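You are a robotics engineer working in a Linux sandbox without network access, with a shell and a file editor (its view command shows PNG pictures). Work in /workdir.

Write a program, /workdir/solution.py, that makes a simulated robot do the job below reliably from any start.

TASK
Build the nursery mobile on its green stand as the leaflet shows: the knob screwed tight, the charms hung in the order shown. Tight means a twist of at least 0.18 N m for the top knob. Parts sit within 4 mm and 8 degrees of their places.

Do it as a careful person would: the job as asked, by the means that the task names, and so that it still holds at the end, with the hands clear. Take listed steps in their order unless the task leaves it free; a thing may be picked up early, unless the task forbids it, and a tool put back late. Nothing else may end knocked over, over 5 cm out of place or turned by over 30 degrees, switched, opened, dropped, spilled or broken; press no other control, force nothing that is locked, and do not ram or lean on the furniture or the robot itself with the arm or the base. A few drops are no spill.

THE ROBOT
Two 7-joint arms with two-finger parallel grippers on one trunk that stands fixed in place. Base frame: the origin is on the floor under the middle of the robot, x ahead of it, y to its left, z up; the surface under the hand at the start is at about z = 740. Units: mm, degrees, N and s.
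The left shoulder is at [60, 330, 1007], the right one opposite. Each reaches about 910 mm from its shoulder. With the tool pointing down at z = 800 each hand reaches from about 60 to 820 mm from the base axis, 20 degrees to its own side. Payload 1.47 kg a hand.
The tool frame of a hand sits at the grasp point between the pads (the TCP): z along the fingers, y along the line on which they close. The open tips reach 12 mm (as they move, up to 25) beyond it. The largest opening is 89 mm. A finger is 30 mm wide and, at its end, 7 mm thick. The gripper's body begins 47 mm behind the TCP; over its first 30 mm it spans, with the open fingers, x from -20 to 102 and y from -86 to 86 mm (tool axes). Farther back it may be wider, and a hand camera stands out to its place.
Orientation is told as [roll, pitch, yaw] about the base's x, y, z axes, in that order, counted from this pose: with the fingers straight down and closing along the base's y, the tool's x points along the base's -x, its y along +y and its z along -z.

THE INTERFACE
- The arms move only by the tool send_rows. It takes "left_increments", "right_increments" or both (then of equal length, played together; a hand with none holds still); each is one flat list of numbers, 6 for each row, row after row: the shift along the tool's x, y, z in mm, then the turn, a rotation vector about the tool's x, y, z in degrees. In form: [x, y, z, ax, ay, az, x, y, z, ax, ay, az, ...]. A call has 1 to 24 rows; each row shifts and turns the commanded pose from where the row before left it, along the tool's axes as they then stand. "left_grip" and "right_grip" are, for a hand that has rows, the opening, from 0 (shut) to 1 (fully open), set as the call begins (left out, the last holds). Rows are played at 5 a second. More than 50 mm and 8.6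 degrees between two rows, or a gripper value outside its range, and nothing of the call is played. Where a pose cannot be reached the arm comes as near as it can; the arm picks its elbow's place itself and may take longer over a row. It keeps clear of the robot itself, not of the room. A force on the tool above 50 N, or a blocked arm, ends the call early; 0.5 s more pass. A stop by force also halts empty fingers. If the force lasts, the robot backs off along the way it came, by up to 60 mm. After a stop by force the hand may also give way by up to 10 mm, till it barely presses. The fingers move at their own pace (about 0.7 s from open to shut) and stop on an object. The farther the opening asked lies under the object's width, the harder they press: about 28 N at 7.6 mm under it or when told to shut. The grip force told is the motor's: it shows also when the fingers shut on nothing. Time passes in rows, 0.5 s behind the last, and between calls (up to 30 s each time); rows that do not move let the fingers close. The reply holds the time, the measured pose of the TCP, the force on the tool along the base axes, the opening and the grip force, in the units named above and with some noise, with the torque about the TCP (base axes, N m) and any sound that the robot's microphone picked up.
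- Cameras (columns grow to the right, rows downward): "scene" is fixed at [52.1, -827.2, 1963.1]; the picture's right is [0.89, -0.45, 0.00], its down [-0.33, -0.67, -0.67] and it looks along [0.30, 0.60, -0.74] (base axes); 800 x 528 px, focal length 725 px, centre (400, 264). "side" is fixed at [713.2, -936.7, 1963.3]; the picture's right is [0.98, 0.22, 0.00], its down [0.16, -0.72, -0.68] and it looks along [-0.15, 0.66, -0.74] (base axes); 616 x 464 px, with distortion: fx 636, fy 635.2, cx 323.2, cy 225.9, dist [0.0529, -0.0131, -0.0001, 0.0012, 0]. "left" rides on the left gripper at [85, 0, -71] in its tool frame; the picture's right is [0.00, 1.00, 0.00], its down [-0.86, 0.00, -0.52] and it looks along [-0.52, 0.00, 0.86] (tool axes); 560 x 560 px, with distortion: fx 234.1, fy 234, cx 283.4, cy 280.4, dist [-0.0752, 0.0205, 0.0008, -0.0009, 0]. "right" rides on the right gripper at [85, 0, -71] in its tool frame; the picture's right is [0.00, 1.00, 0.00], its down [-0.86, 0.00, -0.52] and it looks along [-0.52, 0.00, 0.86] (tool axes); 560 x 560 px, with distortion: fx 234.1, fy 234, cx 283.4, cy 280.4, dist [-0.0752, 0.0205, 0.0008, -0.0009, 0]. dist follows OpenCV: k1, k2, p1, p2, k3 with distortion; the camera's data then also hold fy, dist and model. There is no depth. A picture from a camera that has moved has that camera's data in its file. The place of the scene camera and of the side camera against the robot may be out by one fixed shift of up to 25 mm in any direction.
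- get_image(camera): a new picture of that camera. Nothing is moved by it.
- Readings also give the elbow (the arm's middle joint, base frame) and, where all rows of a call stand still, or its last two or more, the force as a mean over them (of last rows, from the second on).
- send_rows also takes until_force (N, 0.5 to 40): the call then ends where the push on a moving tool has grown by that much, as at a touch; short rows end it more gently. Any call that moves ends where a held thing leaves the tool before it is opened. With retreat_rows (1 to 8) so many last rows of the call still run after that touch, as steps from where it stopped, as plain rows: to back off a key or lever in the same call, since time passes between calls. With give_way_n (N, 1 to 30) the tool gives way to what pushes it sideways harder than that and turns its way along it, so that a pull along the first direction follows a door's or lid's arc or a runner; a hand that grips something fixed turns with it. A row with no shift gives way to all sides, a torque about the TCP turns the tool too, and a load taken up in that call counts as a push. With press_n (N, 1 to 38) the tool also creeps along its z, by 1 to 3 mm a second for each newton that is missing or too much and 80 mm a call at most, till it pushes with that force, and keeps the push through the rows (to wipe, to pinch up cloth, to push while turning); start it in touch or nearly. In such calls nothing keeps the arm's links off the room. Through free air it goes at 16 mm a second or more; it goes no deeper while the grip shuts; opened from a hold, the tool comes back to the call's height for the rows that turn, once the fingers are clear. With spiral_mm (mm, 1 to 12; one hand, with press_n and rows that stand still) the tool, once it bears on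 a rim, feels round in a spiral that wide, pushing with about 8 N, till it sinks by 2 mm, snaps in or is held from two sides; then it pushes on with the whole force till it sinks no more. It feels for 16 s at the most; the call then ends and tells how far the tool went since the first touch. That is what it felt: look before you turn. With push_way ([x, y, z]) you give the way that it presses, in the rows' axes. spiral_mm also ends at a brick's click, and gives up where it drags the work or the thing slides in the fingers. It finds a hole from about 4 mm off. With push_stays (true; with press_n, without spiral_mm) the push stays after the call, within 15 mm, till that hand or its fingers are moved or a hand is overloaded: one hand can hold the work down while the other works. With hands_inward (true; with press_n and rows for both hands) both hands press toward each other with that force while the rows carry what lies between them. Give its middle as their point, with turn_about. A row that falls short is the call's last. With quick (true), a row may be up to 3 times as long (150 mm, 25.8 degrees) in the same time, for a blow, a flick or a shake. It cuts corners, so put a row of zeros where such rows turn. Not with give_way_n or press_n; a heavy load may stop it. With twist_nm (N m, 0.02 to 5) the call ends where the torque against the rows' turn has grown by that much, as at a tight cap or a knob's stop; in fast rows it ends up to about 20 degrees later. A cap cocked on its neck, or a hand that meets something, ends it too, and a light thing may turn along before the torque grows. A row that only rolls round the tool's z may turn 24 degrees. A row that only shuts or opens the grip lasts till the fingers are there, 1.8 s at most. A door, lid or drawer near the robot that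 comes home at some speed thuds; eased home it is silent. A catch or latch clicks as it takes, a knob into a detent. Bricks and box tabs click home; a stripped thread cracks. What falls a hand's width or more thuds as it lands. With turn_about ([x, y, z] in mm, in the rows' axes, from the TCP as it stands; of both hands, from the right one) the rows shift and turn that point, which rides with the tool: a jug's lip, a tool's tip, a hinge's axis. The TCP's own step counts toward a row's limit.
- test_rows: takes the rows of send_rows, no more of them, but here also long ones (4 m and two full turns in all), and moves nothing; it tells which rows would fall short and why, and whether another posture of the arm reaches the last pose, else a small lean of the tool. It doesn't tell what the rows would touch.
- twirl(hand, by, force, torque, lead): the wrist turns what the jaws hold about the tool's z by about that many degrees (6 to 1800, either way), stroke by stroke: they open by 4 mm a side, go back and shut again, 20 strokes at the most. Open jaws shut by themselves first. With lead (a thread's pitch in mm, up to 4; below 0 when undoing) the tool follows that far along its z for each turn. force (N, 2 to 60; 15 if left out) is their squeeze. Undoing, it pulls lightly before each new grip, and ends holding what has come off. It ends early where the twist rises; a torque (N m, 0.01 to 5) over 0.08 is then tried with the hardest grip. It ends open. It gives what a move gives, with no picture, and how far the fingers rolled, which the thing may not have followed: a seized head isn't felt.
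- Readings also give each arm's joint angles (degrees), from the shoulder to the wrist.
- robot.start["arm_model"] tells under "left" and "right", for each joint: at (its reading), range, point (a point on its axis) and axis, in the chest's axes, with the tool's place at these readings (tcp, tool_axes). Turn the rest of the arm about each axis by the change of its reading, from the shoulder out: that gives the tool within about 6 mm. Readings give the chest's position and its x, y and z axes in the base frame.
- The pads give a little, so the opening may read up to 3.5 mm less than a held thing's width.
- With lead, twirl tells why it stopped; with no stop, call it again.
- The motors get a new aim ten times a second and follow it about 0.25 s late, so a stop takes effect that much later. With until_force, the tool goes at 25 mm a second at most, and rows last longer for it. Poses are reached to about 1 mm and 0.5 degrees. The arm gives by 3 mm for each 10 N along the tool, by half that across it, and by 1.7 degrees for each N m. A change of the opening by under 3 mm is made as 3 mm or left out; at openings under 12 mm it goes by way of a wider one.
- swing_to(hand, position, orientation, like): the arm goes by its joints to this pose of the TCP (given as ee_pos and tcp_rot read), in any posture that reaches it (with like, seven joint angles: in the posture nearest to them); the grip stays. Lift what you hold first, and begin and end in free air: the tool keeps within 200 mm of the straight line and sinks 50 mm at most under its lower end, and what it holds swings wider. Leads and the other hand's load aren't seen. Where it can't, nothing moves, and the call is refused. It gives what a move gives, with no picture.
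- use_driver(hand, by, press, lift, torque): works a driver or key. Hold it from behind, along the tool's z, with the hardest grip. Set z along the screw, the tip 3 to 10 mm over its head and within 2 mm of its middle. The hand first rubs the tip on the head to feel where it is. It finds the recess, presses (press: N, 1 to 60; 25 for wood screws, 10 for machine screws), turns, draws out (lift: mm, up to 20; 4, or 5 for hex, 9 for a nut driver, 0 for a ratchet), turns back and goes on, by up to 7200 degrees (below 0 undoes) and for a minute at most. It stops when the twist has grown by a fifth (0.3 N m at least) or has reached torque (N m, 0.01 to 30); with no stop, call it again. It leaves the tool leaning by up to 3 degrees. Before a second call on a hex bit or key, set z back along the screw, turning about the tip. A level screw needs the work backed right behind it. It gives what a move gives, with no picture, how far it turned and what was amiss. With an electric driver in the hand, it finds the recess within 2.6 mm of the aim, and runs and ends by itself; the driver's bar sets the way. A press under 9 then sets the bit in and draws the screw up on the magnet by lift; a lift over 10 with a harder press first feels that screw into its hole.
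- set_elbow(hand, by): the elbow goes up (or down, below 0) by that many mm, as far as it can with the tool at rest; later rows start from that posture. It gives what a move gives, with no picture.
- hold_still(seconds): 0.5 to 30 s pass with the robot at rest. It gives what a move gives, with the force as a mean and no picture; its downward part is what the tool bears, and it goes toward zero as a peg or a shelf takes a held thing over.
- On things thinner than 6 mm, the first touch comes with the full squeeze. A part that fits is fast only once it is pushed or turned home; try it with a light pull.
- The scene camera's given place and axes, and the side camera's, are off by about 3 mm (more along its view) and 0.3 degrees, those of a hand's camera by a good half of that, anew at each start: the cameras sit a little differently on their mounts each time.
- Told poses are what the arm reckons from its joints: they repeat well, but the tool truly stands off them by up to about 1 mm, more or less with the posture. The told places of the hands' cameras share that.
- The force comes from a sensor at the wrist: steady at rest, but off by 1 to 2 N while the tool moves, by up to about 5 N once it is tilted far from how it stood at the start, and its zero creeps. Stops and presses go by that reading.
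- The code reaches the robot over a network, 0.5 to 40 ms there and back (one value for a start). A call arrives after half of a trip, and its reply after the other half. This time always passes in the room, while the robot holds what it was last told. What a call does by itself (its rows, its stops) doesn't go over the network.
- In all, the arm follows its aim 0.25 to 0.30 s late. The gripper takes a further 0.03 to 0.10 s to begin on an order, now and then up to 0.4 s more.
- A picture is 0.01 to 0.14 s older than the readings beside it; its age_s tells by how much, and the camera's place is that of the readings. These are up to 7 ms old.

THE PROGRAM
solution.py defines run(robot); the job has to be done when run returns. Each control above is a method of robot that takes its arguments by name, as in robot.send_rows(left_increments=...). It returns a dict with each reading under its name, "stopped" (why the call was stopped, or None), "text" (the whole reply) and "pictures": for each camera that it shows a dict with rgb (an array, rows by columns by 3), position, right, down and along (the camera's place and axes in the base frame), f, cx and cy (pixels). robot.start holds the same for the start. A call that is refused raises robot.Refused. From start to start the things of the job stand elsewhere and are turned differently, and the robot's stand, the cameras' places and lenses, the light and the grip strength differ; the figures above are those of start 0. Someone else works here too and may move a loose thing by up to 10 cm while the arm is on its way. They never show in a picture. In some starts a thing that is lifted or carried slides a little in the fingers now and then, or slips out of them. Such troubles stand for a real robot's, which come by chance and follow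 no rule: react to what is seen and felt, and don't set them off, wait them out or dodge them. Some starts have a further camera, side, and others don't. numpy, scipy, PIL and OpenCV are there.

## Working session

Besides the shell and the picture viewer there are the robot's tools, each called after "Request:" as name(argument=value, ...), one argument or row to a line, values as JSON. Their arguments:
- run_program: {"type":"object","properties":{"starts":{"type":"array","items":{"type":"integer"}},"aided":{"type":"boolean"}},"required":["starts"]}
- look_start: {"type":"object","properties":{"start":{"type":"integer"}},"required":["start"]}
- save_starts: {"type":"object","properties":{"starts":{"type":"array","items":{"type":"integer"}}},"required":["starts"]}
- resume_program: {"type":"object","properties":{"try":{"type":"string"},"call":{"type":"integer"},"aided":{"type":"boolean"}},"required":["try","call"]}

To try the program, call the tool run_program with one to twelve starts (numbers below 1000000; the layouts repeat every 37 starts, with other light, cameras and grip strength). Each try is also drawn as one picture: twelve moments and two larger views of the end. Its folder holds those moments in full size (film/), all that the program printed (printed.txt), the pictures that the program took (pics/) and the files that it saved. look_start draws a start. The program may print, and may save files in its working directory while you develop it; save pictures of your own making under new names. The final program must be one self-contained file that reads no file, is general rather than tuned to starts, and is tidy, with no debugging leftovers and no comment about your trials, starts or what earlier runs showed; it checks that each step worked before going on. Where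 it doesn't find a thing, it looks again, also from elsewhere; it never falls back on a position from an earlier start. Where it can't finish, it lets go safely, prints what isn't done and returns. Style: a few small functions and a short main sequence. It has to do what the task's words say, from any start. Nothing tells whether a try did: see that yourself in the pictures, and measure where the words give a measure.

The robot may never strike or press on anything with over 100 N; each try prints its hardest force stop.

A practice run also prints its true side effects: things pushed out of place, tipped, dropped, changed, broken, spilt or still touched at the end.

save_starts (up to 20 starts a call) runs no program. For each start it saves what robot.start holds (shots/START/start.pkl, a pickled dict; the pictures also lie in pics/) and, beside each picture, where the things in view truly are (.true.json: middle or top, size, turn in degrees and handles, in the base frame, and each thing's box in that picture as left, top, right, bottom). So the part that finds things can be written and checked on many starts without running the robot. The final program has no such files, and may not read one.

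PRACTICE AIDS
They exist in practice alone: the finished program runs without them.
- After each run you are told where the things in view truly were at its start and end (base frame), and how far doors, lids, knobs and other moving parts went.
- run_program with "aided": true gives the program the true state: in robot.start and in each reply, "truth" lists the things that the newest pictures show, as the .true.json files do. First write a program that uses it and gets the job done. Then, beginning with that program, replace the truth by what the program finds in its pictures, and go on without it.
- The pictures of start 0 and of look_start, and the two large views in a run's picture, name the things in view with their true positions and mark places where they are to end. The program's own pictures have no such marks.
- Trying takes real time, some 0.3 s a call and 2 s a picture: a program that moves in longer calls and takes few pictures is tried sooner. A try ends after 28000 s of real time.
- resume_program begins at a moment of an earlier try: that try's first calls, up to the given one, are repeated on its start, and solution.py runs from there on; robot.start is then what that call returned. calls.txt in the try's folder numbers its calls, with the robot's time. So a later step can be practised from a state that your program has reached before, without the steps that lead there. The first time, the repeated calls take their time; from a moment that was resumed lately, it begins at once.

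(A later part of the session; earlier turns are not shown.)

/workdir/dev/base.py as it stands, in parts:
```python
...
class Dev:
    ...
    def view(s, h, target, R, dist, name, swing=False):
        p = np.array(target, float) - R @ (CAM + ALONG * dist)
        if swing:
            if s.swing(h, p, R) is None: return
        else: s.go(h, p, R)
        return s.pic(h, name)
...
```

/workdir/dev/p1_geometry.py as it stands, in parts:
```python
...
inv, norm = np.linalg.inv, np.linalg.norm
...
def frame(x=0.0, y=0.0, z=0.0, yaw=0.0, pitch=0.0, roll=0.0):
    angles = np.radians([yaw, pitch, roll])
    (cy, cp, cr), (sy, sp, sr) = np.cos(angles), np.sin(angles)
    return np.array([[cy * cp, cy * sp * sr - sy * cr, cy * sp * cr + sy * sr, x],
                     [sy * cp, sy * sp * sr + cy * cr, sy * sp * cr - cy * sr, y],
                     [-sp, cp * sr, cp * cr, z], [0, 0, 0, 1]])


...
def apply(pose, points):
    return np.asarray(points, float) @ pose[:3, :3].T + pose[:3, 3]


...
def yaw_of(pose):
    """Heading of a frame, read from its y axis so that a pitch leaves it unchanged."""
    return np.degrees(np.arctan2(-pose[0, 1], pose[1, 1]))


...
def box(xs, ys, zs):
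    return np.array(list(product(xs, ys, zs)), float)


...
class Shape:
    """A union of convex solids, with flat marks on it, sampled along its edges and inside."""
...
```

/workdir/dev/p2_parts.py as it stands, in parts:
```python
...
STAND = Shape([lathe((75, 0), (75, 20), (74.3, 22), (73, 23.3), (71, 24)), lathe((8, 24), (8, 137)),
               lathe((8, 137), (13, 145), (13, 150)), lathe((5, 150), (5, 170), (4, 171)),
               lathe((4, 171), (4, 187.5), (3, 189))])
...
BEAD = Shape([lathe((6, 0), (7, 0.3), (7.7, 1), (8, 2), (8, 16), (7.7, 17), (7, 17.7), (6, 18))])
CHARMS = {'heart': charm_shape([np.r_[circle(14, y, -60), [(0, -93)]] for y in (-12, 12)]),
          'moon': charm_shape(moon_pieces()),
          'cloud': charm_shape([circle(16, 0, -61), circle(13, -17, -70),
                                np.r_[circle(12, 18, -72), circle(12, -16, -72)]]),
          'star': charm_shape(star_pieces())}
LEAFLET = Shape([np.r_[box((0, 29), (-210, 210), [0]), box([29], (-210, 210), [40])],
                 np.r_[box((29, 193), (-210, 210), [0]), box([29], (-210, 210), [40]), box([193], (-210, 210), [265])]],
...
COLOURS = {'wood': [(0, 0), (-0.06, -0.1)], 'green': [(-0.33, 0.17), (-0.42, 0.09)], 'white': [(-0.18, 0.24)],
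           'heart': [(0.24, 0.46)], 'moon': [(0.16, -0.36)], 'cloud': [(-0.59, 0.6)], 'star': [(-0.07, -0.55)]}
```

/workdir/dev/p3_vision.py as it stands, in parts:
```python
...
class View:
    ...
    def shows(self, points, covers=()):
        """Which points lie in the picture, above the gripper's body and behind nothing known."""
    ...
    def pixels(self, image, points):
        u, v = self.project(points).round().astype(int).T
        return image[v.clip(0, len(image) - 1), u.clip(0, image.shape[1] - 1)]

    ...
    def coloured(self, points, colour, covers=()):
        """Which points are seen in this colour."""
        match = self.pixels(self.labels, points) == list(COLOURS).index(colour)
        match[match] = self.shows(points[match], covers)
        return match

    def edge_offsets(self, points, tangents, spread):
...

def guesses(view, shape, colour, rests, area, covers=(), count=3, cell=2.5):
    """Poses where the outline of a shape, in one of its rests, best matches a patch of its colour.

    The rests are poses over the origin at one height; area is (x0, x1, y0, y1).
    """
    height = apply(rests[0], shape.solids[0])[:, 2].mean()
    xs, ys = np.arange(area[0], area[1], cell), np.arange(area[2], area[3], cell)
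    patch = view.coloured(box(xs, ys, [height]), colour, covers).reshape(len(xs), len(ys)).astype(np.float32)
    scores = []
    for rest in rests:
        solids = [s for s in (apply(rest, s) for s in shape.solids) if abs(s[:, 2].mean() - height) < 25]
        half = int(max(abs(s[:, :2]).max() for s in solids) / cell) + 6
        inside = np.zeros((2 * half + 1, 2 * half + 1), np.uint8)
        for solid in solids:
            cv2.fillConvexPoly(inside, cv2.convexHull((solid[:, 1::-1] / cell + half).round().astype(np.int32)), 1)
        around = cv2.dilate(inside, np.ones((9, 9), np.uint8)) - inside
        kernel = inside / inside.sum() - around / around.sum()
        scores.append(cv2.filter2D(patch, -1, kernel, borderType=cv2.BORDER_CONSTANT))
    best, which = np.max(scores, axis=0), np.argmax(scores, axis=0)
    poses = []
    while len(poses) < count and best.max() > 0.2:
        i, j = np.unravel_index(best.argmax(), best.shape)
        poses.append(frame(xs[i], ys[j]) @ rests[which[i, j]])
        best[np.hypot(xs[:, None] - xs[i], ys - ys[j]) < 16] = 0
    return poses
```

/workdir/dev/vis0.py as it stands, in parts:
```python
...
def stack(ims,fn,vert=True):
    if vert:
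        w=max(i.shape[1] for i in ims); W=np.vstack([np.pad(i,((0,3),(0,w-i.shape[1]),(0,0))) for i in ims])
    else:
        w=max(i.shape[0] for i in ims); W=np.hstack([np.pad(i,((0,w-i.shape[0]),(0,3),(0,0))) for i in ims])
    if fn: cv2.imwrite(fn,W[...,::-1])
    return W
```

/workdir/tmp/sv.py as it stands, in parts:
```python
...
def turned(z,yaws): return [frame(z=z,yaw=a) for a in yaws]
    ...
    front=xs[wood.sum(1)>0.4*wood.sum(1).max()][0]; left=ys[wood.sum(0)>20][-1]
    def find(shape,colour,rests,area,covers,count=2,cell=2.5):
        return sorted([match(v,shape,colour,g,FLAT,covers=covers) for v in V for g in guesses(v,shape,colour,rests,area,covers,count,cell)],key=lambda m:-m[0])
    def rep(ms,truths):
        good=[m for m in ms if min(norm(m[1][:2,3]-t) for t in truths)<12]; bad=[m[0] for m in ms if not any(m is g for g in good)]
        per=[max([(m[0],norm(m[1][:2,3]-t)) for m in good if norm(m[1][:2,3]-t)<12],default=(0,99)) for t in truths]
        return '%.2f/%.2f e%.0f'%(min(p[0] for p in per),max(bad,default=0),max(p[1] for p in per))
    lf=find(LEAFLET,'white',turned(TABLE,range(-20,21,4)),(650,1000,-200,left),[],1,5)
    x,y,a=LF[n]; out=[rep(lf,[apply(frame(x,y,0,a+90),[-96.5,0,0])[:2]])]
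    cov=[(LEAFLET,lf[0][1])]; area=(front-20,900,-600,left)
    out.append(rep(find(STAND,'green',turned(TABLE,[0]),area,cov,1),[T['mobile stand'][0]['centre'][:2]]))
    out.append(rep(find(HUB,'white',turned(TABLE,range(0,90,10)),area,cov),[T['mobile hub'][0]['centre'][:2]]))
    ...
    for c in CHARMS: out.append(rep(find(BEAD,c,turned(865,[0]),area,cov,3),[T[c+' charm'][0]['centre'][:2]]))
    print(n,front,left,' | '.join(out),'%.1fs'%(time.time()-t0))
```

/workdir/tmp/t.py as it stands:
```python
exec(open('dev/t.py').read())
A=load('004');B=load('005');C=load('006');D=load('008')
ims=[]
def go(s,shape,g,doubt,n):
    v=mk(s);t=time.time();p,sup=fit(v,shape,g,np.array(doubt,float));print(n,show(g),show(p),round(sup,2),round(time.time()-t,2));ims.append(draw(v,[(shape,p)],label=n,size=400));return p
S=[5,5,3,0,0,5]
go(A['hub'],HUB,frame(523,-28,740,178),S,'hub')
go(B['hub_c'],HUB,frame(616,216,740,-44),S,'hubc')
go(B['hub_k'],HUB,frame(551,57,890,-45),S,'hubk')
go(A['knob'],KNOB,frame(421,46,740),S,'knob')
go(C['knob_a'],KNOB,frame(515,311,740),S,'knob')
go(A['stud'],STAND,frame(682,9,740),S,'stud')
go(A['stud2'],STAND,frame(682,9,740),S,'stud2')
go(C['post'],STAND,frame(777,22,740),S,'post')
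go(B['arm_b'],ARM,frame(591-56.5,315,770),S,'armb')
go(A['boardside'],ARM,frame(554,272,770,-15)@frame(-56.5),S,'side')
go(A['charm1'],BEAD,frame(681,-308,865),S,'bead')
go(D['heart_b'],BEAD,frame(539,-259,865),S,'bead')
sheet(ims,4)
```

View /workdir/tmp/a.png

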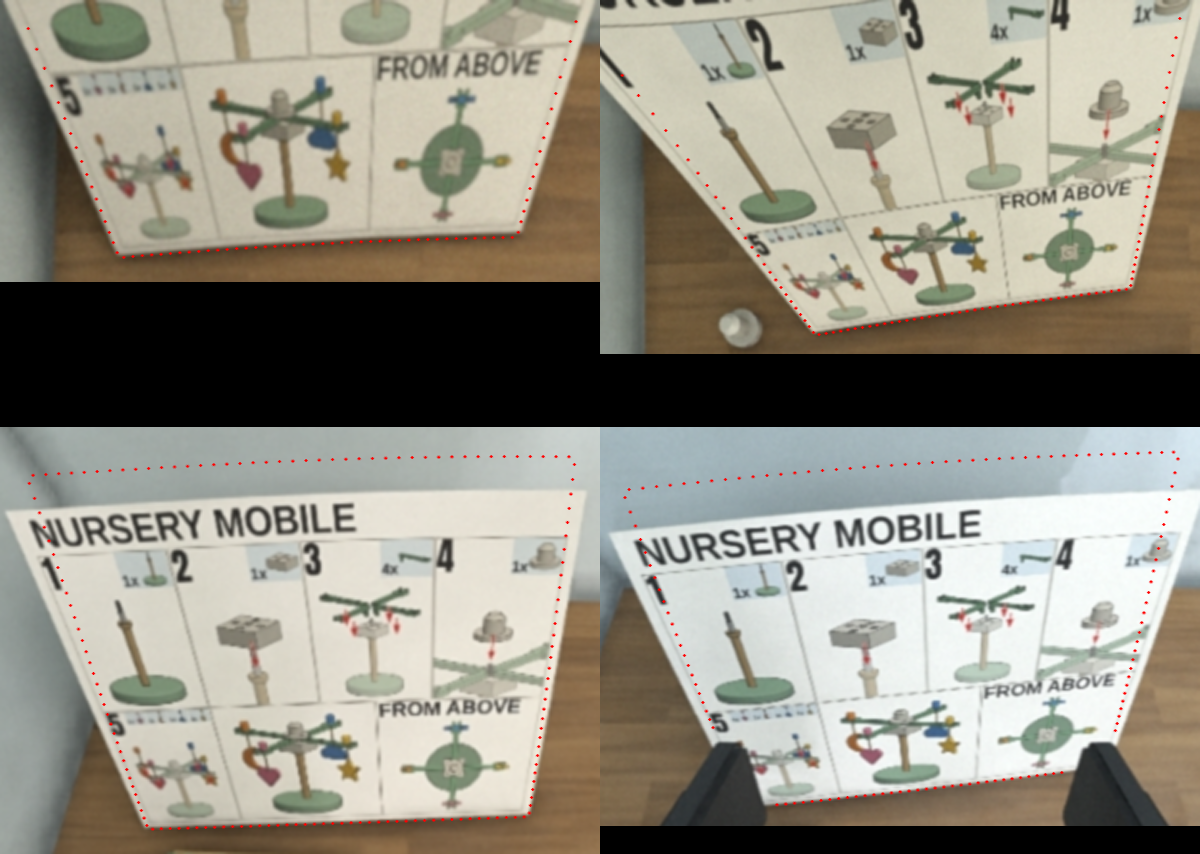

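```bash
cd /workdir; python - <<'E'
s=open('/workdir/dev/p2_parts.py').read()
a=s.index('LEAFLET ='); b=s.index('RACK =')
s=s[:a]+'''SLOTS = (99, 33, -33, -99)                     # where the charms hang along their rack
BEAD_ROW = Shape(BEAD.solids[0] + (0, y, 0) for y in SLOTS)
LEAFLET = Shape([np.r_[box((0, 20), (-210, 210), [0]), box([20], (-210, 210), [40])],
                 np.r_[box((20, 134), (-210, 210), [0]), box([20], (-210, 210), [40]), box([134], (-210, 210), [265])]],
                spacing=10)
'''+s[b:]
open('/workdir/dev/p2_parts.py','w').write(s)
s=open('/workdir/dev/p3_vision.py').read()
s=s.replace('''        """Which points are seen in this colour."""
        match = self.pixels(self.labels, points) == list(COLOURS).index(colour)
        match[match] = self.shows(points[match], covers)
        return match
''','''        """Which points are seen in this colour, or in one of several named in a string."""
        hit = np.isin(self.pixels(self.labels, points), [list(COLOURS).index(c) for c in colour.split()])
        hit[hit] = self.shows(points[hit], covers)
        return hit
''')
a=s.index('def guesses')
s=s[:a]+'''def template(solids, half, cell):
    """A kernel that rewards the solids' footprint and charges for a band around it."""
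    inside = np.zeros((2 * half + 1, 2 * half + 1), np.uint8)
    for solid in solids:
        cv2.fillConvexPoly(inside, cv2.convexHull((solid[:, 1::-1] / cell + half).round().astype(np.int32)), 1)
    around = cv2.dilate(inside, np.ones((9, 9), np.uint8)) - inside
    return inside / inside.sum() - around / around.sum()


def guesses(view, shape, colour, rests, area, covers=(), count=3, cell=2.5):
    """Poses where a shape, in one of its rests, best matches a patch of its colour.

    The rests are poses over the origin at one height; area is (x0, x1, y0, y1).
    """
    height = apply(rests[0], shape.solids[0])[:, 2].mean()
    layers = [[s for s in (apply(rest, s) for s in shape.solids) if abs(s[:, 2].mean() - height) < 25] for rest in rests]
    half = int(norm(np.vstack(layers[0])[:, :2], axis=1).max() / cell) + 6
    xs, ys = (np.arange(low - half * cell, high + half * cell, cell) for low, high in (area[:2], area[2:]))
    patch = view.coloured(box(xs, ys, [height]), colour, covers).reshape(len(xs), len(ys)).astype(np.float32)
    scores = [cv2.filter2D(patch, -1, template(solids, half, cell))[half:-half, half:-half] for solids in layers]
    best, which = np.max(scores, axis=0), np.argmax(scores, axis=0)
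    xs, ys, poses = xs[half:-half], ys[half:-half], []
    while len(poses) < count and best.max() > 0.15:
        i, j = np.unravel_index(best.argmax(), best.shape)
        poses.append(frame(xs[i], ys[j]) @ rests[which[i, j]])
        best[np.hypot(xs[:, None] - xs[i], ys - ys[j]) < 16] = 0
    return poses

'''
s=s.replace("def box","def box")
open('/workdir/dev/p3_vision.py','w').write(s)
s=open('/workdir/dev/p1_geometry.py').read()
s=s.replace("    return np.array(list(product(xs, ys, zs)), float)","    \"\"\"All points with these coordinates: a box's corners, or a grid.\"\"\"\n    return np.stack(np.meshgrid(xs, ys, zs, indexing='ij'), -1).reshape(-1, 3).astype(float)")
open('/workdir/dev/p1_geometry.py','w').write(s)
s=open('/workdir/tmp/sv.py').read()
s=s.replace("(650,1000,-200,left)","(650,950,0,left)").replace("[-96.5,0,0]","[-93,0,0]")
a=s.index("    out.append(rep(find(STAND"); b=s.index("    print(n,front")
s=s[:a]+'''    c=np.mean([T[c+' charm'][0]['centre'][:2] for c in CHARMS],0)
    row=find(BEAD_ROW,' '.join(CHARMS),turned(865,range(-45,46,3)),area,cov,2); out.append(rep(row,[c]))
    out.append(str([int(np.argmax([sum(v.coloured(apply(row[0][1]@frame(y=y),BEAD.core),c).sum() for v in V) for y in SLOTS])) for c in CHARMS]))
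    out.append('%.1f %.1f'%(yaw_of(lf[0][1])-a-90,yaw_of(row[0][1])-T['moon charm'][0]['yaw']-90))
'''+s[b:]
open('/workdir/tmp/sv2.py','w').write(s)
E
python tmp/sv2.py
```

```text
import 0.6303131580352783
0 355.0 625.0 0.89/0.00 e0 | 0.99/0.75 e1 | [1, 3, 0, 2] | -0.0 -0.6 1.7s
1 355.0 625.0 0.86/0.00 e2 | 1.00/1.00 e1 | [1, 3, 0, 2] | 0.4 -0.6 1.6s
2 355.0 625.0 0.74/0.35 e1 | 1.00/1.00 e0 | [1, 3, 0, 2] | 0.5 0.5 1.5s
3 355.0 580.0 0.80/0.44 e2 | 0.89/0.68 e2 | [1, 3, 0, 2] | -0.2 -0.0 1.4s
4 405.0 625.0 0.93/0.10 e2 | 1.00/0.94 e3 | [1, 3, 0, 2] | 0.5 -0.0 1.4s
5 355.0 725.0 0.80/0.00 e1 | 0.99/0.97 e2 | [1, 3, 0, 2] | 0.2 -0.0 1.5s
6 355.0 575.0 0.71/0.49 e1 | 1.00/0.73 e2 | [1, 3, 0, 2] | -0.5 -0.2 1.5s
7 405.0 680.0 0.96/0.37 e3 | 0.99/0.99 e2 | [1, 3, 0, 2] | -0.2 0.2 1.4s
8 355.0 530.0 0.80/0.48 e2 | 0.89/0.57 e0 | [1, 3, 0, 2] | -0.4 -0.1 1.5s
9 405.0 625.0 0.90/0.00 e2 | 1.00/0.86 e3 | [1, 3, 0, 2] | -0.3 -0.3 1.4s
10 455.0 680.0 0.85/0.00 e1 | 1.00/0.94 e2 | [1, 3, 0, 2] | 0.7 0.7 1.4s
11 405.0 580.0 0.88/0.26 e2 | 0.95/0.69 e1 | [1, 3, 0, 2] | -0.1 0.1 1.4s
12 350.0 675.0 0.97/0.39 e3 | 0.93/0.70 e0 | [1, 3, 0, 2] | 0.4 0.5 1.5s
13 455.0 575.0 0.68/0.00 e3 | 0.93/0.69 e1 | [1, 3, 0, 2] | 0.1 0.2 1.3s
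14 455.0 680.0 0.58/0.45 e4 | 0.98/0.84 e2 | [1, 3, 0, 2] | 0.7 -0.4 1.3s
15 405.0 730.0 0.71/0.25 e2 | 1.00/0.76 e1 | [1, 3, 0, 2] | 0.0 -0.0 1.4s
16 455.0 575.0 0.97/0.00 e2 | 0.96/0.69 e1 | [1, 3, 0, 2] | -0.4 0.4 1.3s
17 455.0 675.0 0.55/0.55 e1 | 0.99/0.75 e3 | [1, 3, 0, 2] | -0.2 -0.3 1.3s
18 455.0 725.0 0.73/0.02 e2 | 1.00/0.74 e1 | [1, 3, 0, 2] | -0.1 -0.2 1.3s
19 355.0 580.0 0.95/0.00 e0 | 0.91/0.64 e0 | [1, 3, 0, 2] | 0.3 0.5 1.4s
20 405.0 630.0 0.88/0.56 e2 | 0.94/0.66 e1 | [1, 3, 0, 2] | -0.4 0.3 1.4s
21 405.0 680.0 0.89/0.67 e2 | 0.95/0.83 e1 | [1, 3, 0, 2] | -0.4 -0.1 1.4s
22 450.0 575.0 0.67/0.82 e3 | 0.94/0.69 e2 | [1, 3, 0, 2] | 0.5 0.3 1.4s
23 405.0 580.0 0.96/0.21 e2 | 0.91/0.62 e1 | [1, 3, 0, 2] | -0.2 -0.3 1.4s
24 455.0 675.0 0.64/0.62 e2 | 1.00/0.88 e1 | [1, 3, 0, 2] | 0.0 0.5 1.4s
25 455.0 625.0 0.84/0.33 e2 | 0.97/0.67 e1 | [1, 3, 0, 2] | 0.2 -0.6 1.3s
26 405.0 730.0 0.98/0.27 e3 | 0.99/0.72 e1 | [1, 3, 0, 2] | 0.4 -0.1 1.3s
27 355.0 625.0 0.82/0.52 e1 | 0.95/0.73 e1 | [1, 3, 0, 2] | 0.5 0.1 1.4s
28 355.0 530.0 0.52/0.38 e2 | 0.90/0.56 e0 | [1, 3, 0, 2] | -0.5 -0.7 1.4s
29 455.0 580.0 0.62/0.03 e3 | 0.88/0.60 e1 | [1, 3, 0, 2] | 0.3 0.1 1.2s
30 405.0 580.0 1.00/0.00 e2 | 0.93/0.69 e0 | [1, 3, 0, 2] | 0.1 0.3 1.3s
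31 505.0 675.0 0.65/0.10 e1 | 0.99/0.69 e1 | [1, 3, 0, 2] | -0.2 0.4 1.2s
32 405.0 580.0 0.79/0.00 e2 | 0.91/0.67 e1 | [1, 3, 0, 2] | 0.6 -0.1 1.4s
33 405.0 530.0 0.90/0.40 e1 | 0.94/0.70 e1 | [1, 3, 0, 2] | -0.5 -0.1 1.4s
34 305.0 725.0 0.00/0.37 e99 | 0.98/0.79 e1 | [1, 3, 0, 2] | -1.4 -0.5 1.5s
36 305.0 725.0 0.57/0.31 e2 | 1.00/0.70 e0 | [1, 3, 0, 2] | 0.1 -0.3 1.5s
```

```bash
cd /workdir; python - <<'E'
s=open('/workdir/tmp/sv2.py').read()
a=s.index("    def find("); b=s.index("    def rep(")
s=s[:a]+'''    def find(shape,colour,rests,area,covers,count=2,cell=2.5):
        ms=[match(v,shape,colour,g,[4*cell,4*cell,0,0,0,10],covers=covers,spread=1.6*cell) for v in V for g in guesses(v,shape,colour,rests,area,covers,count,cell)]
        return sorted([(s*np.any([v.coloured(apply(p,shape.core),colour,covers) for v in V],axis=0).mean(),p) for s,p in ms],key=lambda m:-m[0])
'''+s[b:]
s=s.replace("    print(n,front,left,' | '.join(out),'%.1fs'%(time.time()-t0))","    print(n,out[0],out[1],apply(inv(frame(x,y,740,a+90)@frame(-93)),lf[0][1][:3,3])[:2].round())")
open('/workdir/tmp/sv2.py','w').write(s)
E
python tmp/sv2.py | paste - -
```

```text
import 0.8164584636688232	0 0.87/0.00 e0 0.99/0.56 e1 [0. 0.]
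1 0.83/0.00 e2 0.74/0.50 e1 [ 0. -2.]	2 0.72/0.39 e1 0.88/0.75 e0 [-1. -1.]
3 0.79/0.40 e2 0.89/0.51 e2 [1. 2.]	4 0.90/0.09 e2 0.98/0.71 e3 [-1. -2.]
5 0.81/0.00 e1 0.99/0.73 e2 [-1. -1.]	6 0.77/0.00 e4 1.00/0.55 e2 [3. 2.]
7 0.93/0.36 e3 0.99/0.75 e2 [-1.  3.]	8 0.78/0.45 e2 0.89/0.43 e0 [1. 2.]
9 0.87/0.00 e2 1.00/0.66 e3 [ 2. -1.]	10 0.81/0.00 e1 0.99/0.70 e2 [-1.  1.]
11 0.84/0.21 e2 0.95/0.52 e1 [ 2. -0.]	12 0.94/0.35 e3 0.93/0.53 e0 [-2. -2.]
13 0.59/0.00 e3 0.93/0.55 e1 [-1. -2.]	14 0.52/0.38 e4 0.98/0.72 e2 [-3.  2.]
15 0.86/0.22 e1 1.00/0.57 e1 [ 1. -0.]	16 0.87/0.00 e2 0.96/0.59 e1 [-0. -2.]
17 0.87/0.47 e3 0.99/0.57 e3 [ 1. -3.]	18 0.63/0.01 e2 1.00/0.56 e1 [-2. -0.]
19 0.89/0.00 e0 0.91/0.48 e0 [-0. -0.]	20 0.80/0.48 e2 0.94/0.50 e1 [-1. -2.]
21 0.82/0.00 e2 0.95/0.71 e1 [ 2. -2.]	22 0.91/0.00 e1 0.94/0.52 e2 [-1. -0.]
23 0.88/0.00 e2 0.91/0.46 e1 [1. 2.]	24 0.57/0.55 e2 1.00/0.76 e1 [-1.  2.]
25 0.75/0.24 e2 0.97/0.50 e1 [-2. -0.]	26 0.89/0.18 e3 0.99/0.54 e1 [-1. -3.]
27 0.75/0.46 e1 0.95/0.60 e1 [-1.  0.]	28 0.51/0.34 e1 0.86/0.39 e0 [-1. -0.]
29 0.53/0.02 e3 0.88/0.45 e1 [3. 1.]	30 0.86/0.00 e2 0.93/0.52 e0 [1. 2.]
31 0.58/0.13 e1 0.99/0.54 e1 [-1.  1.]	32 0.81/0.00 e2 0.91/0.50 e1 [1. 2.]
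33 0.84/0.43 e1 0.94/0.48 e1 [1. 1.]	34 0.00/0.50 e99 0.98/0.67 e1 [-3. 14.]
36 0.54/0.26 e2 1.00/0.53 e0 [-2. -0.]	
```

```bash
cd /workdir; ls; ls dev tmp; cat dev/p1_geometry.py
```

```text
dev
pics
runs
shots
solution.py
start0
tmp
dev:
base.py
e1.py
e2.py
e3.py
e4.py
e5.py
e6.py
mont.py
p1_geometry.py
p2_parts.py
p3_vision.py
t.py
vis0.py

tmp:
a.png
b.png
ch.py
leaf.py
leaflets.pkl
m.py
m0.png
m12.png
m24.png
m36.png
off.pkl
pl.py
sv.py
sv2.py
t.py
tab.py
tab2.py
"""Builds the nursery mobile: hub on the post, four arms, top knob, four charms.

Things are found with the hand cameras: a colour template gives a first guess and the edges of a
3-D model refine it. Poses are 4 x 4 matrices in the base frame; units are mm, degrees and N.
"""
from functools import lru_cache
from itertools import product

import cv2
import numpy as np
from scipy.spatial import ConvexHull
from scipy.spatial.transform import Rotation

TABLE = 740.0
inv, norm = np.linalg.inv, np.linalg.norm


class Trouble(Exception):
    """A step did not work out."""


# ---------------------------------------------------------------- poses

def frame(x=0.0, y=0.0, z=0.0, yaw=0.0, pitch=0.0, roll=0.0):
    angles = np.radians([yaw, pitch, roll])
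    (cy, cp, cr), (sy, sp, sr) = np.cos(angles), np.sin(angles)
    return np.array([[cy * cp, cy * sp * sr - sy * cr, cy * sp * cr + sy * sr, x],
                     [sy * cp, sy * sp * sr + cy * cr, sy * sp * cr - cy * sr, y],
                     [-sp, cp * sr, cp * cr, z], [0, 0, 0, 1]])


def tool(x, y, z, heading=0.0, lean=0.0):
    """Tool pose with the camera's side towards heading and the fingers leaning that way."""
    return frame(x, y, z, heading, -lean, 180)


def apply(pose, points):
    return np.asarray(points, float) @ pose[:3, :3].T + pose[:3, 3]


def raised(pose, by):
    return frame(z=by) @ pose


def at_height(pose, z):
    return raised(pose, z - pose[2, 3])


def yaw_of(pose):
    """Heading of a frame, read from its y axis so that a pitch leaves it unchanged."""
    return np.degrees(np.arctan2(-pose[0, 1], pose[1, 1]))


def bearing(vector):
    return np.degrees(np.arctan2(vector[1], vector[0]))


def wrap(angle, period=360.0):
    return (angle + period / 2) % period - period / 2


def distance(a, b):
    return norm(a[:3, 3] - b[:3, 3])


def turn_between(a, b):
    """The turn from pose a to pose b as a rotation vector in a's axes."""
    return Rotation.from_matrix(a[:3, :3].T @ b[:3, :3]).as_rotvec(degrees=True)


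def tilt_of(pose):
    return np.degrees(np.arccos(np.clip(pose[2, 2], -1, 1)))


def nudged(pose, change, axes):
    """The pose shifted and turned about its own origin by six numbers given in these axes."""
    new = pose.copy()
    new[:3, :3] = Rotation.from_rotvec(axes @ change[3:], degrees=True).as_matrix() @ pose[:3, :3]
    new[:3, 3] += axes @ change[:3]
    return new


# ---------------------------------------------------------------- shapes

def box(xs, ys, zs):
    """All points with these coordinates: a box's corners, or a grid."""
    return np.stack(np.meshgrid(xs, ys, zs, indexing='ij'), -1).reshape(-1, 3).astype(float)


def circle(radius, x=0.0, y=0.0, count=20):
    a = np.arange(count) * 2 * np.pi / count
    return np.c_[x + radius * np.cos(a), y + radius * np.sin(a)]


def lathe(*profile):
    """Convex solid of revolution about z from (radius, height) pairs."""
    count = int(np.clip(2.5 * max(r for r, _ in profile), 16, 48))
    return np.vstack([np.c_[circle(r, count=count), np.full(count, z)] for r, z in profile])


def hull_edges(solid, spacing):
    """Rows of point, tangent and the two face normals, sampled along a solid's edges."""
    hull = ConvexHull(solid)
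    normals = hull.equations[:, :3]
    rows = []
    for i, neighbours in enumerate(hull.neighbors):
        for k, j in enumerate(neighbours):
            if j > i and normals[i] @ normals[j] < 0.99999:
                a, b = solid[np.delete(hull.simplices[i], k)]
                count = max(1, round(norm(b - a) / spacing))
                rows += [np.r_[a + (b - a) * (s + 0.5) / count, (b - a) / norm(b - a), normals[i], normals[j]]
                         for s in range(count)]
    return np.array(rows).reshape(-1, 4, 3)


class Shape:
    """A union of convex solids, with flat marks on it, sampled along its edges and inside."""

    def __init__(self, solids, marks=(), spacing=2.5):
        self.solids = list(solids)
        self.planes = [np.unique(ConvexHull(s).equations.round(5), axis=0) for s in self.solids]
        edges = [self.exposed(hull_edges(s, spacing), k) for k, s in enumerate(self.solids)]
        self.edges = np.vstack(edges + [hull_edges(m, spacing) for m in marks])
        self.skin = self.edges[::1 + len(self.edges) // 400, 0]
        corners = np.vstack(self.solids)
        grid = box(*np.linspace(corners.min(0), corners.max(0), 24).T)
        self.core = grid[self.gaps(grid) < -1.5][::3]

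    def exposed(self, edges, own):
        """Drops the seams, where one of an edge's faces lies against another solid."""
        point, _, a, b = edges.transpose(1, 0, 2)
        buried = np.zeros(len(edges), bool)
        for k, planes in enumerate(self.planes):
            for probe in (point + 0.3 * a - 0.2 * b, point + 0.3 * b - 0.2 * a):
                buried |= (k != own) & (probe @ planes[:, :3].T + planes[:, 3] < 0).all(1)
        return edges[~buried]

    def gaps(self, points):
        """About how far each point lies outside the shape."""
        return np.min([(points @ planes[:, :3].T + planes[:, 3]).max(1) for planes in self.planes], axis=0)

    def hides(self, points, eye, margin):
        """Which points are hidden from the eye by the solids, grown by margin."""
        hidden = np.zeros(len(points), bool)
        for planes in self.planes:
            start = points @ planes[:, :3].T + planes[:, 3] - margin
            rate = (eye - points) @ planes[:, :3].T
            crossing = -start / np.where(abs(rate) < 1e-9, 1e-9, rate)
            enters = np.where(rate < 0, crossing, 0).max(1).clip(0)
            leaves = np.where(rate >= 0, crossing, 1).min(1).clip(None, 1)
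            hidden |= enters < leaves
        return hidden

    def outline(self, eye):
        """Points and tangents of the creases and contours that the eye sees."""
        point, tangent, a, b = self.edges.transpose(1, 0, 2)
        front_a, front_b = (((eye - point) * n).sum(1) > 0 for n in (a, b))
        keep = (front_a != front_b) | (front_a & ((a * b).sum(1) < 0.8))
        point, tangent = point[keep], tangent[keep]
        keep = ~self.hides(point, eye, -0.25)
        return point[keep], tangent[keep]


def gap(shape, pose, others):
    """The least room between a placed shape and other (shape, pose) pairs."""
    least = np.inf
    for other, place in others:
        relative = inv(place) @ pose
        least = min(least, other.gaps(apply(relative, shape.skin)).min(),
                    shape.gaps(apply(inv(relative), other.skin)).min())
    return least
```

```bash
cd /workdir; cat dev/p2_parts.py; cat dev/p3_vision.py
```

```text
# ---------------------------------------------------------------- the kit and the gripper

def hole(x, y, half):
    return box((x - half, x + half), (y - half, y + half), (21.95, 22.05))


def arm_solids():
    solids = [box((-7, 88), (-6, 6), (0, 8)), box((88, 96), (-12, 12), (0, 8)), box((-4, 4), (-4, 4), (-17, 0))]
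    for s in (-1, 1):
        lip = [(114, 2.5 * s), (114, 12 * s), (120, 12 * s), (120, 6 * s)]
        solids += [box((96, 114), (2.5 * s, 12 * s), (0, 8)),
                   np.array([(x, y, z) for x, y in lip for z in (0, 11)], float)]
    return solids


def star_pieces():
    outer, inner = circle(29, count=10)[:, ::-1], circle(14.5, count=10)[:, ::-1]
    return [np.array([(0, 0), inner[k - 1], outer[k], inner[k + 1]]) + (0, -67) for k in range(0, 10, 2)]


def moon_pieces():
    t = np.linspace(-1, 1, 11)
    outer = 25 * np.c_[np.cos(2.12 * t), np.sin(2.12 * t)] + (-6, -69)
    inner = 21.5 * np.c_[np.cos(1.46 * t), np.sin(1.46 * t)] + (-21.5, -69)
    return [np.r_[outer[k:k + 2], inner[k:k + 2]] for k in range(10)]


def charm_shape(pieces):
    """Bead, stem and the 8 mm plate, whose convex pieces are given as (y, z) outlines."""
    plate = [np.array([(x, y, z) for x in (-4, 4) for y, z in piece]) for piece in pieces]
    return Shape([*BEAD.solids, lathe((1.5, -46), (1.5, 0)), *plate])


def tip_reach(opening):
    """How far the fingertips stand beyond the TCP; the fingers swing on 55 mm links."""
    return np.sqrt(55 ** 2 - (opening / 2 - 8.5) ** 2) - 30


@lru_cache(maxsize=None)
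def fingers_only(opening):
    tip, half = tip_reach(opening), opening / 2
    return Shape([box((-16, 16), (s * half, s * (half + 7)), (tip - 36, tip)) for s in (-1, 1)]
                 + [box((-14, 14), (s * (half + 2), s * (half + 24)), (-47, tip - 30)) for s in (-1, 1)], spacing=8)


@lru_cache(maxsize=None)
def gripper(opening):
    """Fingers, body, wrist and camera in the tool frame."""
    half = opening / 2 + 42
    return Shape([*fingers_only(opening).solids, box((-20, 20), (-half, half), (-77, -47)),
                  box((-40, 40), (-56, 56), (-250, -70)), box((40, 112), (-25, 25), (-120, -47))], spacing=8)


def open_finger_edges():
    """The edges of the open fingers that stand out against the table, as thin wires."""
    edges = [((-12, 44.45, 10.2), (12, 44.45, 10.2)), ((-14, 44.45, -20), (-14, 44.45, 8)),
             ((16, 51.45, -3), (16, 51.45, 10)), ((16, 47, 11.3), (16, 50.5, 11.3))]
    speck = box(*[(-0.02, 0.02)] * 3)
    return Shape(np.r_[speck + a, speck + b] * (1, s, 1) for a, b in edges for s in (-1, 1))


STAND = Shape([lathe((75, 0), (75, 20), (74.3, 22), (73, 23.3), (71, 24)), lathe((8, 24), (8, 137)),
               lathe((8, 137), (13, 145), (13, 150)), lathe((5, 150), (5, 170), (4, 171)),
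               lathe((4, 171), (4, 187.5), (3, 189))])
HUB = Shape([box((-28, 28), (-28, 28), (0, 22))], [hole(0, 0, 5.3)] + [hole(x, y, 4.3) for x, y in circle(18, count=4)])
ARM = Shape(arm_solids())
KNOB = Shape([lathe((25, 0), (25, 7)), lathe((14, 7), (14, 25), (8, 31))])
BEAD = Shape([lathe((6, 0), (7, 0.3), (7.7, 1), (8, 2), (8, 16), (7.7, 17), (7, 17.7), (6, 18))])
CHARMS = {'heart': charm_shape([np.r_[circle(14, y, -60), [(0, -93)]] for y in (-12, 12)]),
          'moon': charm_shape(moon_pieces()),
          'cloud': charm_shape([circle(16, 0, -61), circle(13, -17, -70),
                                np.r_[circle(12, 18, -72), circle(12, -16, -72)]]),
          'star': charm_shape(star_pieces())}
SLOTS = (99, 33, -33, -99)                     # where the charms hang along their rack
BEAD_ROW = Shape(BEAD.solids[0] + (0, y, 0) for y in SLOTS)
LEAFLET = Shape([np.r_[box((0, 20), (-210, 210), [0]), box([20], (-210, 210), [40])],
                 np.r_[box((20, 134), (-210, 210), [0]), box([20], (-210, 210), [40]), box([134], (-210, 210), [265])]],
                spacing=10)
RACK = Shape([box((-55, 35), (-135, 135), (-125, -110)), box((15, 31), (-120, 120), (-110, 3)),
              box((-18, 15), (-111, 111), (-8, 3))], spacing=10)
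BOARD = Shape([box((-75, 75), (-100, 100), (0, 30))], spacing=10)
WALL = Shape([box((0, 1200), (0, 100), (0, 800))], spacing=100)

# Colours as the logarithms of red and blue over green, counted from those of the table's wood.
COLOURS = {'wood': [(0, 0), (-0.06, -0.1)], 'green': [(-0.33, 0.17), (-0.42, 0.09)], 'white': [(-0.18, 0.24)],
           'heart': [(0.24, 0.46)], 'moon': [(0.16, -0.36)], 'cloud': [(-0.59, 0.6)], 'star': [(-0.07, -0.55)]}


# ---------------------------------------------------------------- vision

CAMERA = frame(85, 0, -71) @ frame(pitch=-31.13) @ frame(yaw=90)    # the hand camera in the tool frame


class View:
    """A hand camera's picture, its pose, and the things known to stand in front of it."""

    def __init__(self, picture, opening, offset=np.zeros(3), wood=None):
        self.eye = frame(*picture['position'])
        axes = np.array([picture['right'], picture['down'], picture['along']]).T
        self.eye[:3, :3] = Rotation.from_matrix(axes).as_matrix()
        self.tool = self.eye @ inv(CAMERA)
        self.eye[:3, 3] += self.tool[:3, :3] @ offset
        self.focal = np.array([picture['f'], picture.get('fy', picture['f'])])
        self.centre = np.array([picture['cx'], picture['cy']])
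        self.distortion = picture.get('dist', np.zeros(5))
        self.rgb = cv2.GaussianBlur(picture['rgb'].astype(np.float32) / 255, (0, 0), 0.7)
        self.lab = cv2.cvtColor(self.rgb, cv2.COLOR_RGB2Lab)
        self.fingers = [(fingers_only(round(opening)), self.tool)]
        self.wood = self.table_colour() if wood is None else wood
        red, green, blue = np.moveaxis(np.log(self.rgb + 0.01) - self.wood, -1, 0)
        misfit = [np.min([np.hypot(red - green - r, blue - green - b) for r, b in shades], axis=0)
                  for shades in COLOURS.values()]
        self.labels = np.where(green > -0.75, np.argmin(misfit, axis=0), -1)

    def project(self, points):
        local = (points - self.eye[:3, 3]) @ self.eye[:3, :3]
        x, y = np.moveaxis(local[..., :2] / np.maximum(local[..., 2:], 1e-3), -1, 0).clip(-3, 3)
        k1, k2, p1, p2, k3 = self.distortion
        r = x * x + y * y
        gain = 1 + r * (k1 + r * (k2 + r * k3))
        return np.stack([x * gain + 2 * p1 * x * y + p2 * (r + 2 * x * x),
                         y * gain + p1 * (r + 2 * y * y) + 2 * p2 * x * y], -1) * self.focal + self.centre

    def shows(self, points, covers=()):
        """Which points lie in the picture, above the gripper's body and behind nothing known."""
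        u, v = self.project(points).T
        seen = (u > 6) & (u < self.rgb.shape[1] - 6) & (v > 6) & (v < self.centre[1] + 0.66 * self.focal[1])
        for shape, pose in [*self.fingers, *covers]:
            back = inv(pose)
            seen[seen] = ~shape.hides(apply(back, points[seen]), apply(back, self.eye[:3, 3]), 1.0)
        return seen

    def pixels(self, image, points):
        u, v = self.project(points).round().astype(int).T
        return image[v.clip(0, len(image) - 1), u.clip(0, image.shape[1] - 1)]

    def table_colour(self):
        points = box(np.arange(500, 700, 5), np.arange(-500, 500, 5), [TABLE])
        return np.log(np.median(self.pixels(self.rgb, points[self.shows(points)]), axis=0) + 0.01)

    def coloured(self, points, colour, covers=()):
        """Which points are seen in this colour, or in one of several named in a string."""
        hit = np.isin(self.pixels(self.labels, points), [list(COLOURS).index(c) for c in colour.split()])
        hit[hit] = self.shows(points[hit], covers)
        return hit

    def edge_offsets(self, points, tangents, spread):
        """For model edge samples: pixel normals, offsets to the picture's edges and their contrast."""
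        pixel = self.project(points)
        along = self.project(points + 0.5 * tangents) - pixel
        along /= norm(along, axis=1, keepdims=True) + 1e-9
        normal = along[:, ::-1] * (1, -1)
        steps = np.arange(-2 * spread - 2, 2 * spread + 2.1, 0.5)
        profile = 0
        for side in (-1, 0, 1):
            grid = ((pixel + side * along)[:, None] + steps[:, None] * normal[:, None]).astype(np.float32)
            profile = profile + cv2.remap(self.lab, grid, None, cv2.INTER_CUBIC) / 3
        slope = norm(profile[:, 3:] - profile[:, :-3], axis=2) / 1.5
        before, middle, after = slope[:, :-2], slope[:, 1:-1], slope[:, 2:]
        where = steps[1:-4] + 0.75 + 0.25 * (before - after) / np.minimum(before - 2 * middle + after, -1e-6)
        merit = ((middle >= before) & (middle > after)) * np.tanh(middle / 6) * np.exp(-(where / spread) ** 2 / 2)
        best = np.arange(len(points)), merit.argmax(1)
        return normal, where[best].clip(-20, 20), middle[best] * (merit[best] > 0)


def fit(view, shape, guess, doubt, axes=np.eye(3), covers=(), spread=4.0):
    """Moves a shape from a guess, doubted by six deviations, onto the picture's edges.

    Returns the pose and the share of its visible edges that the picture bears out.
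    """
    change, support = np.zeros(6), 0.0
    stiffness = np.diag(1 / np.maximum(doubt, 1e-3) ** 2)
    for step, width in enumerate(np.geomspace(spread, 1.0, 9)):
        pose = nudged(guess, change, axes)
        if step % 3 == 0:
            points, tangents = shape.outline(apply(inv(pose), view.eye[:3, 3]))
            seen = view.shows(apply(pose, points), covers)
            if seen.sum() < max(10, 0.25 * len(points)):
                return guess, 0.0
            points, tangents = points[seen], tangents[seen]
        world = apply(pose, points)
        normal, offset, contrast = view.edge_offsets(world, tangents @ pose[:3, :3].T, width)
        pixel = view.project(world)
        slopes = np.array([((view.project(apply(nudged(guess, change + d, axes), points)) - pixel) * normal).sum(1)
                           for d in 0.1 * np.eye(6)]) * 10
        weight = np.tanh(contrast / 6) / (1 + (offset / width * 2) ** 2) * 300 / max(len(points), 40)
        change += np.linalg.solve(slopes * weight @ slopes.T + stiffness, slopes @ (weight * offset) - stiffness @ change)
        support = np.mean((contrast > 1.5) & (abs(offset) < 1.0))
    return nudged(guess, change, axes), support


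def match(view, shape, colour, guess, doubt, axes=np.eye(3), covers=(), spread=4.0):
    """Fits a shape and scores it from 0 to 1 by its edges and its colour; returns (score, pose)."""
    pose, support = fit(view, shape, guess, doubt, axes, covers, spread)
    core = apply(pose, shape.core)
    share = view.coloured(core, colour, covers).sum() / max(view.shows(core, covers).sum(), 1)
    return support * min(1.0, share / 0.8), pose


def template(solids, half, cell):
    """A kernel that rewards the solids' footprint and charges for a band around it."""
    inside = np.zeros((2 * half + 1, 2 * half + 1), np.uint8)
    for solid in solids:
        cv2.fillConvexPoly(inside, cv2.convexHull((solid[:, 1::-1] / cell + half).round().astype(np.int32)), 1)
    around = cv2.dilate(inside, np.ones((9, 9), np.uint8)) - inside
    return inside / inside.sum() - around / around.sum()


def guesses(view, shape, colour, rests, area, covers=(), count=3, cell=2.5):
    """Poses where a shape, in one of its rests, best matches a patch of its colour.

    The rests are poses over the origin at one height; area is (x0, x1, y0, y1).
    """
    height = apply(rests[0], shape.solids[0])[:, 2].mean()
    layers = [[s for s in (apply(rest, s) for s in shape.solids) if abs(s[:, 2].mean() - height) < 25] for rest in rests]
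    half = int(norm(np.vstack(layers[0])[:, :2], axis=1).max() / cell) + 6
    xs, ys = (np.arange(low - half * cell, high + half * cell, cell) for low, high in (area[:2], area[2:]))
    patch = view.coloured(box(xs, ys, [height]), colour, covers).reshape(len(xs), len(ys)).astype(np.float32)
    scores = [cv2.filter2D(patch, -1, template(solids, half, cell))[half:-half, half:-half] for solids in layers]
    best, which = np.max(scores, axis=0), np.argmax(scores, axis=0)
    xs, ys, poses = xs[half:-half], ys[half:-half], []
    while len(poses) < count and best.max() > 0.15:
        i, j = np.unravel_index(best.argmax(), best.shape)
        poses.append(frame(xs[i], ys[j]) @ rests[which[i, j]])
        best[np.hypot(xs[:, None] - xs[i], ys - ys[j]) < 16] = 0
    return poses
```

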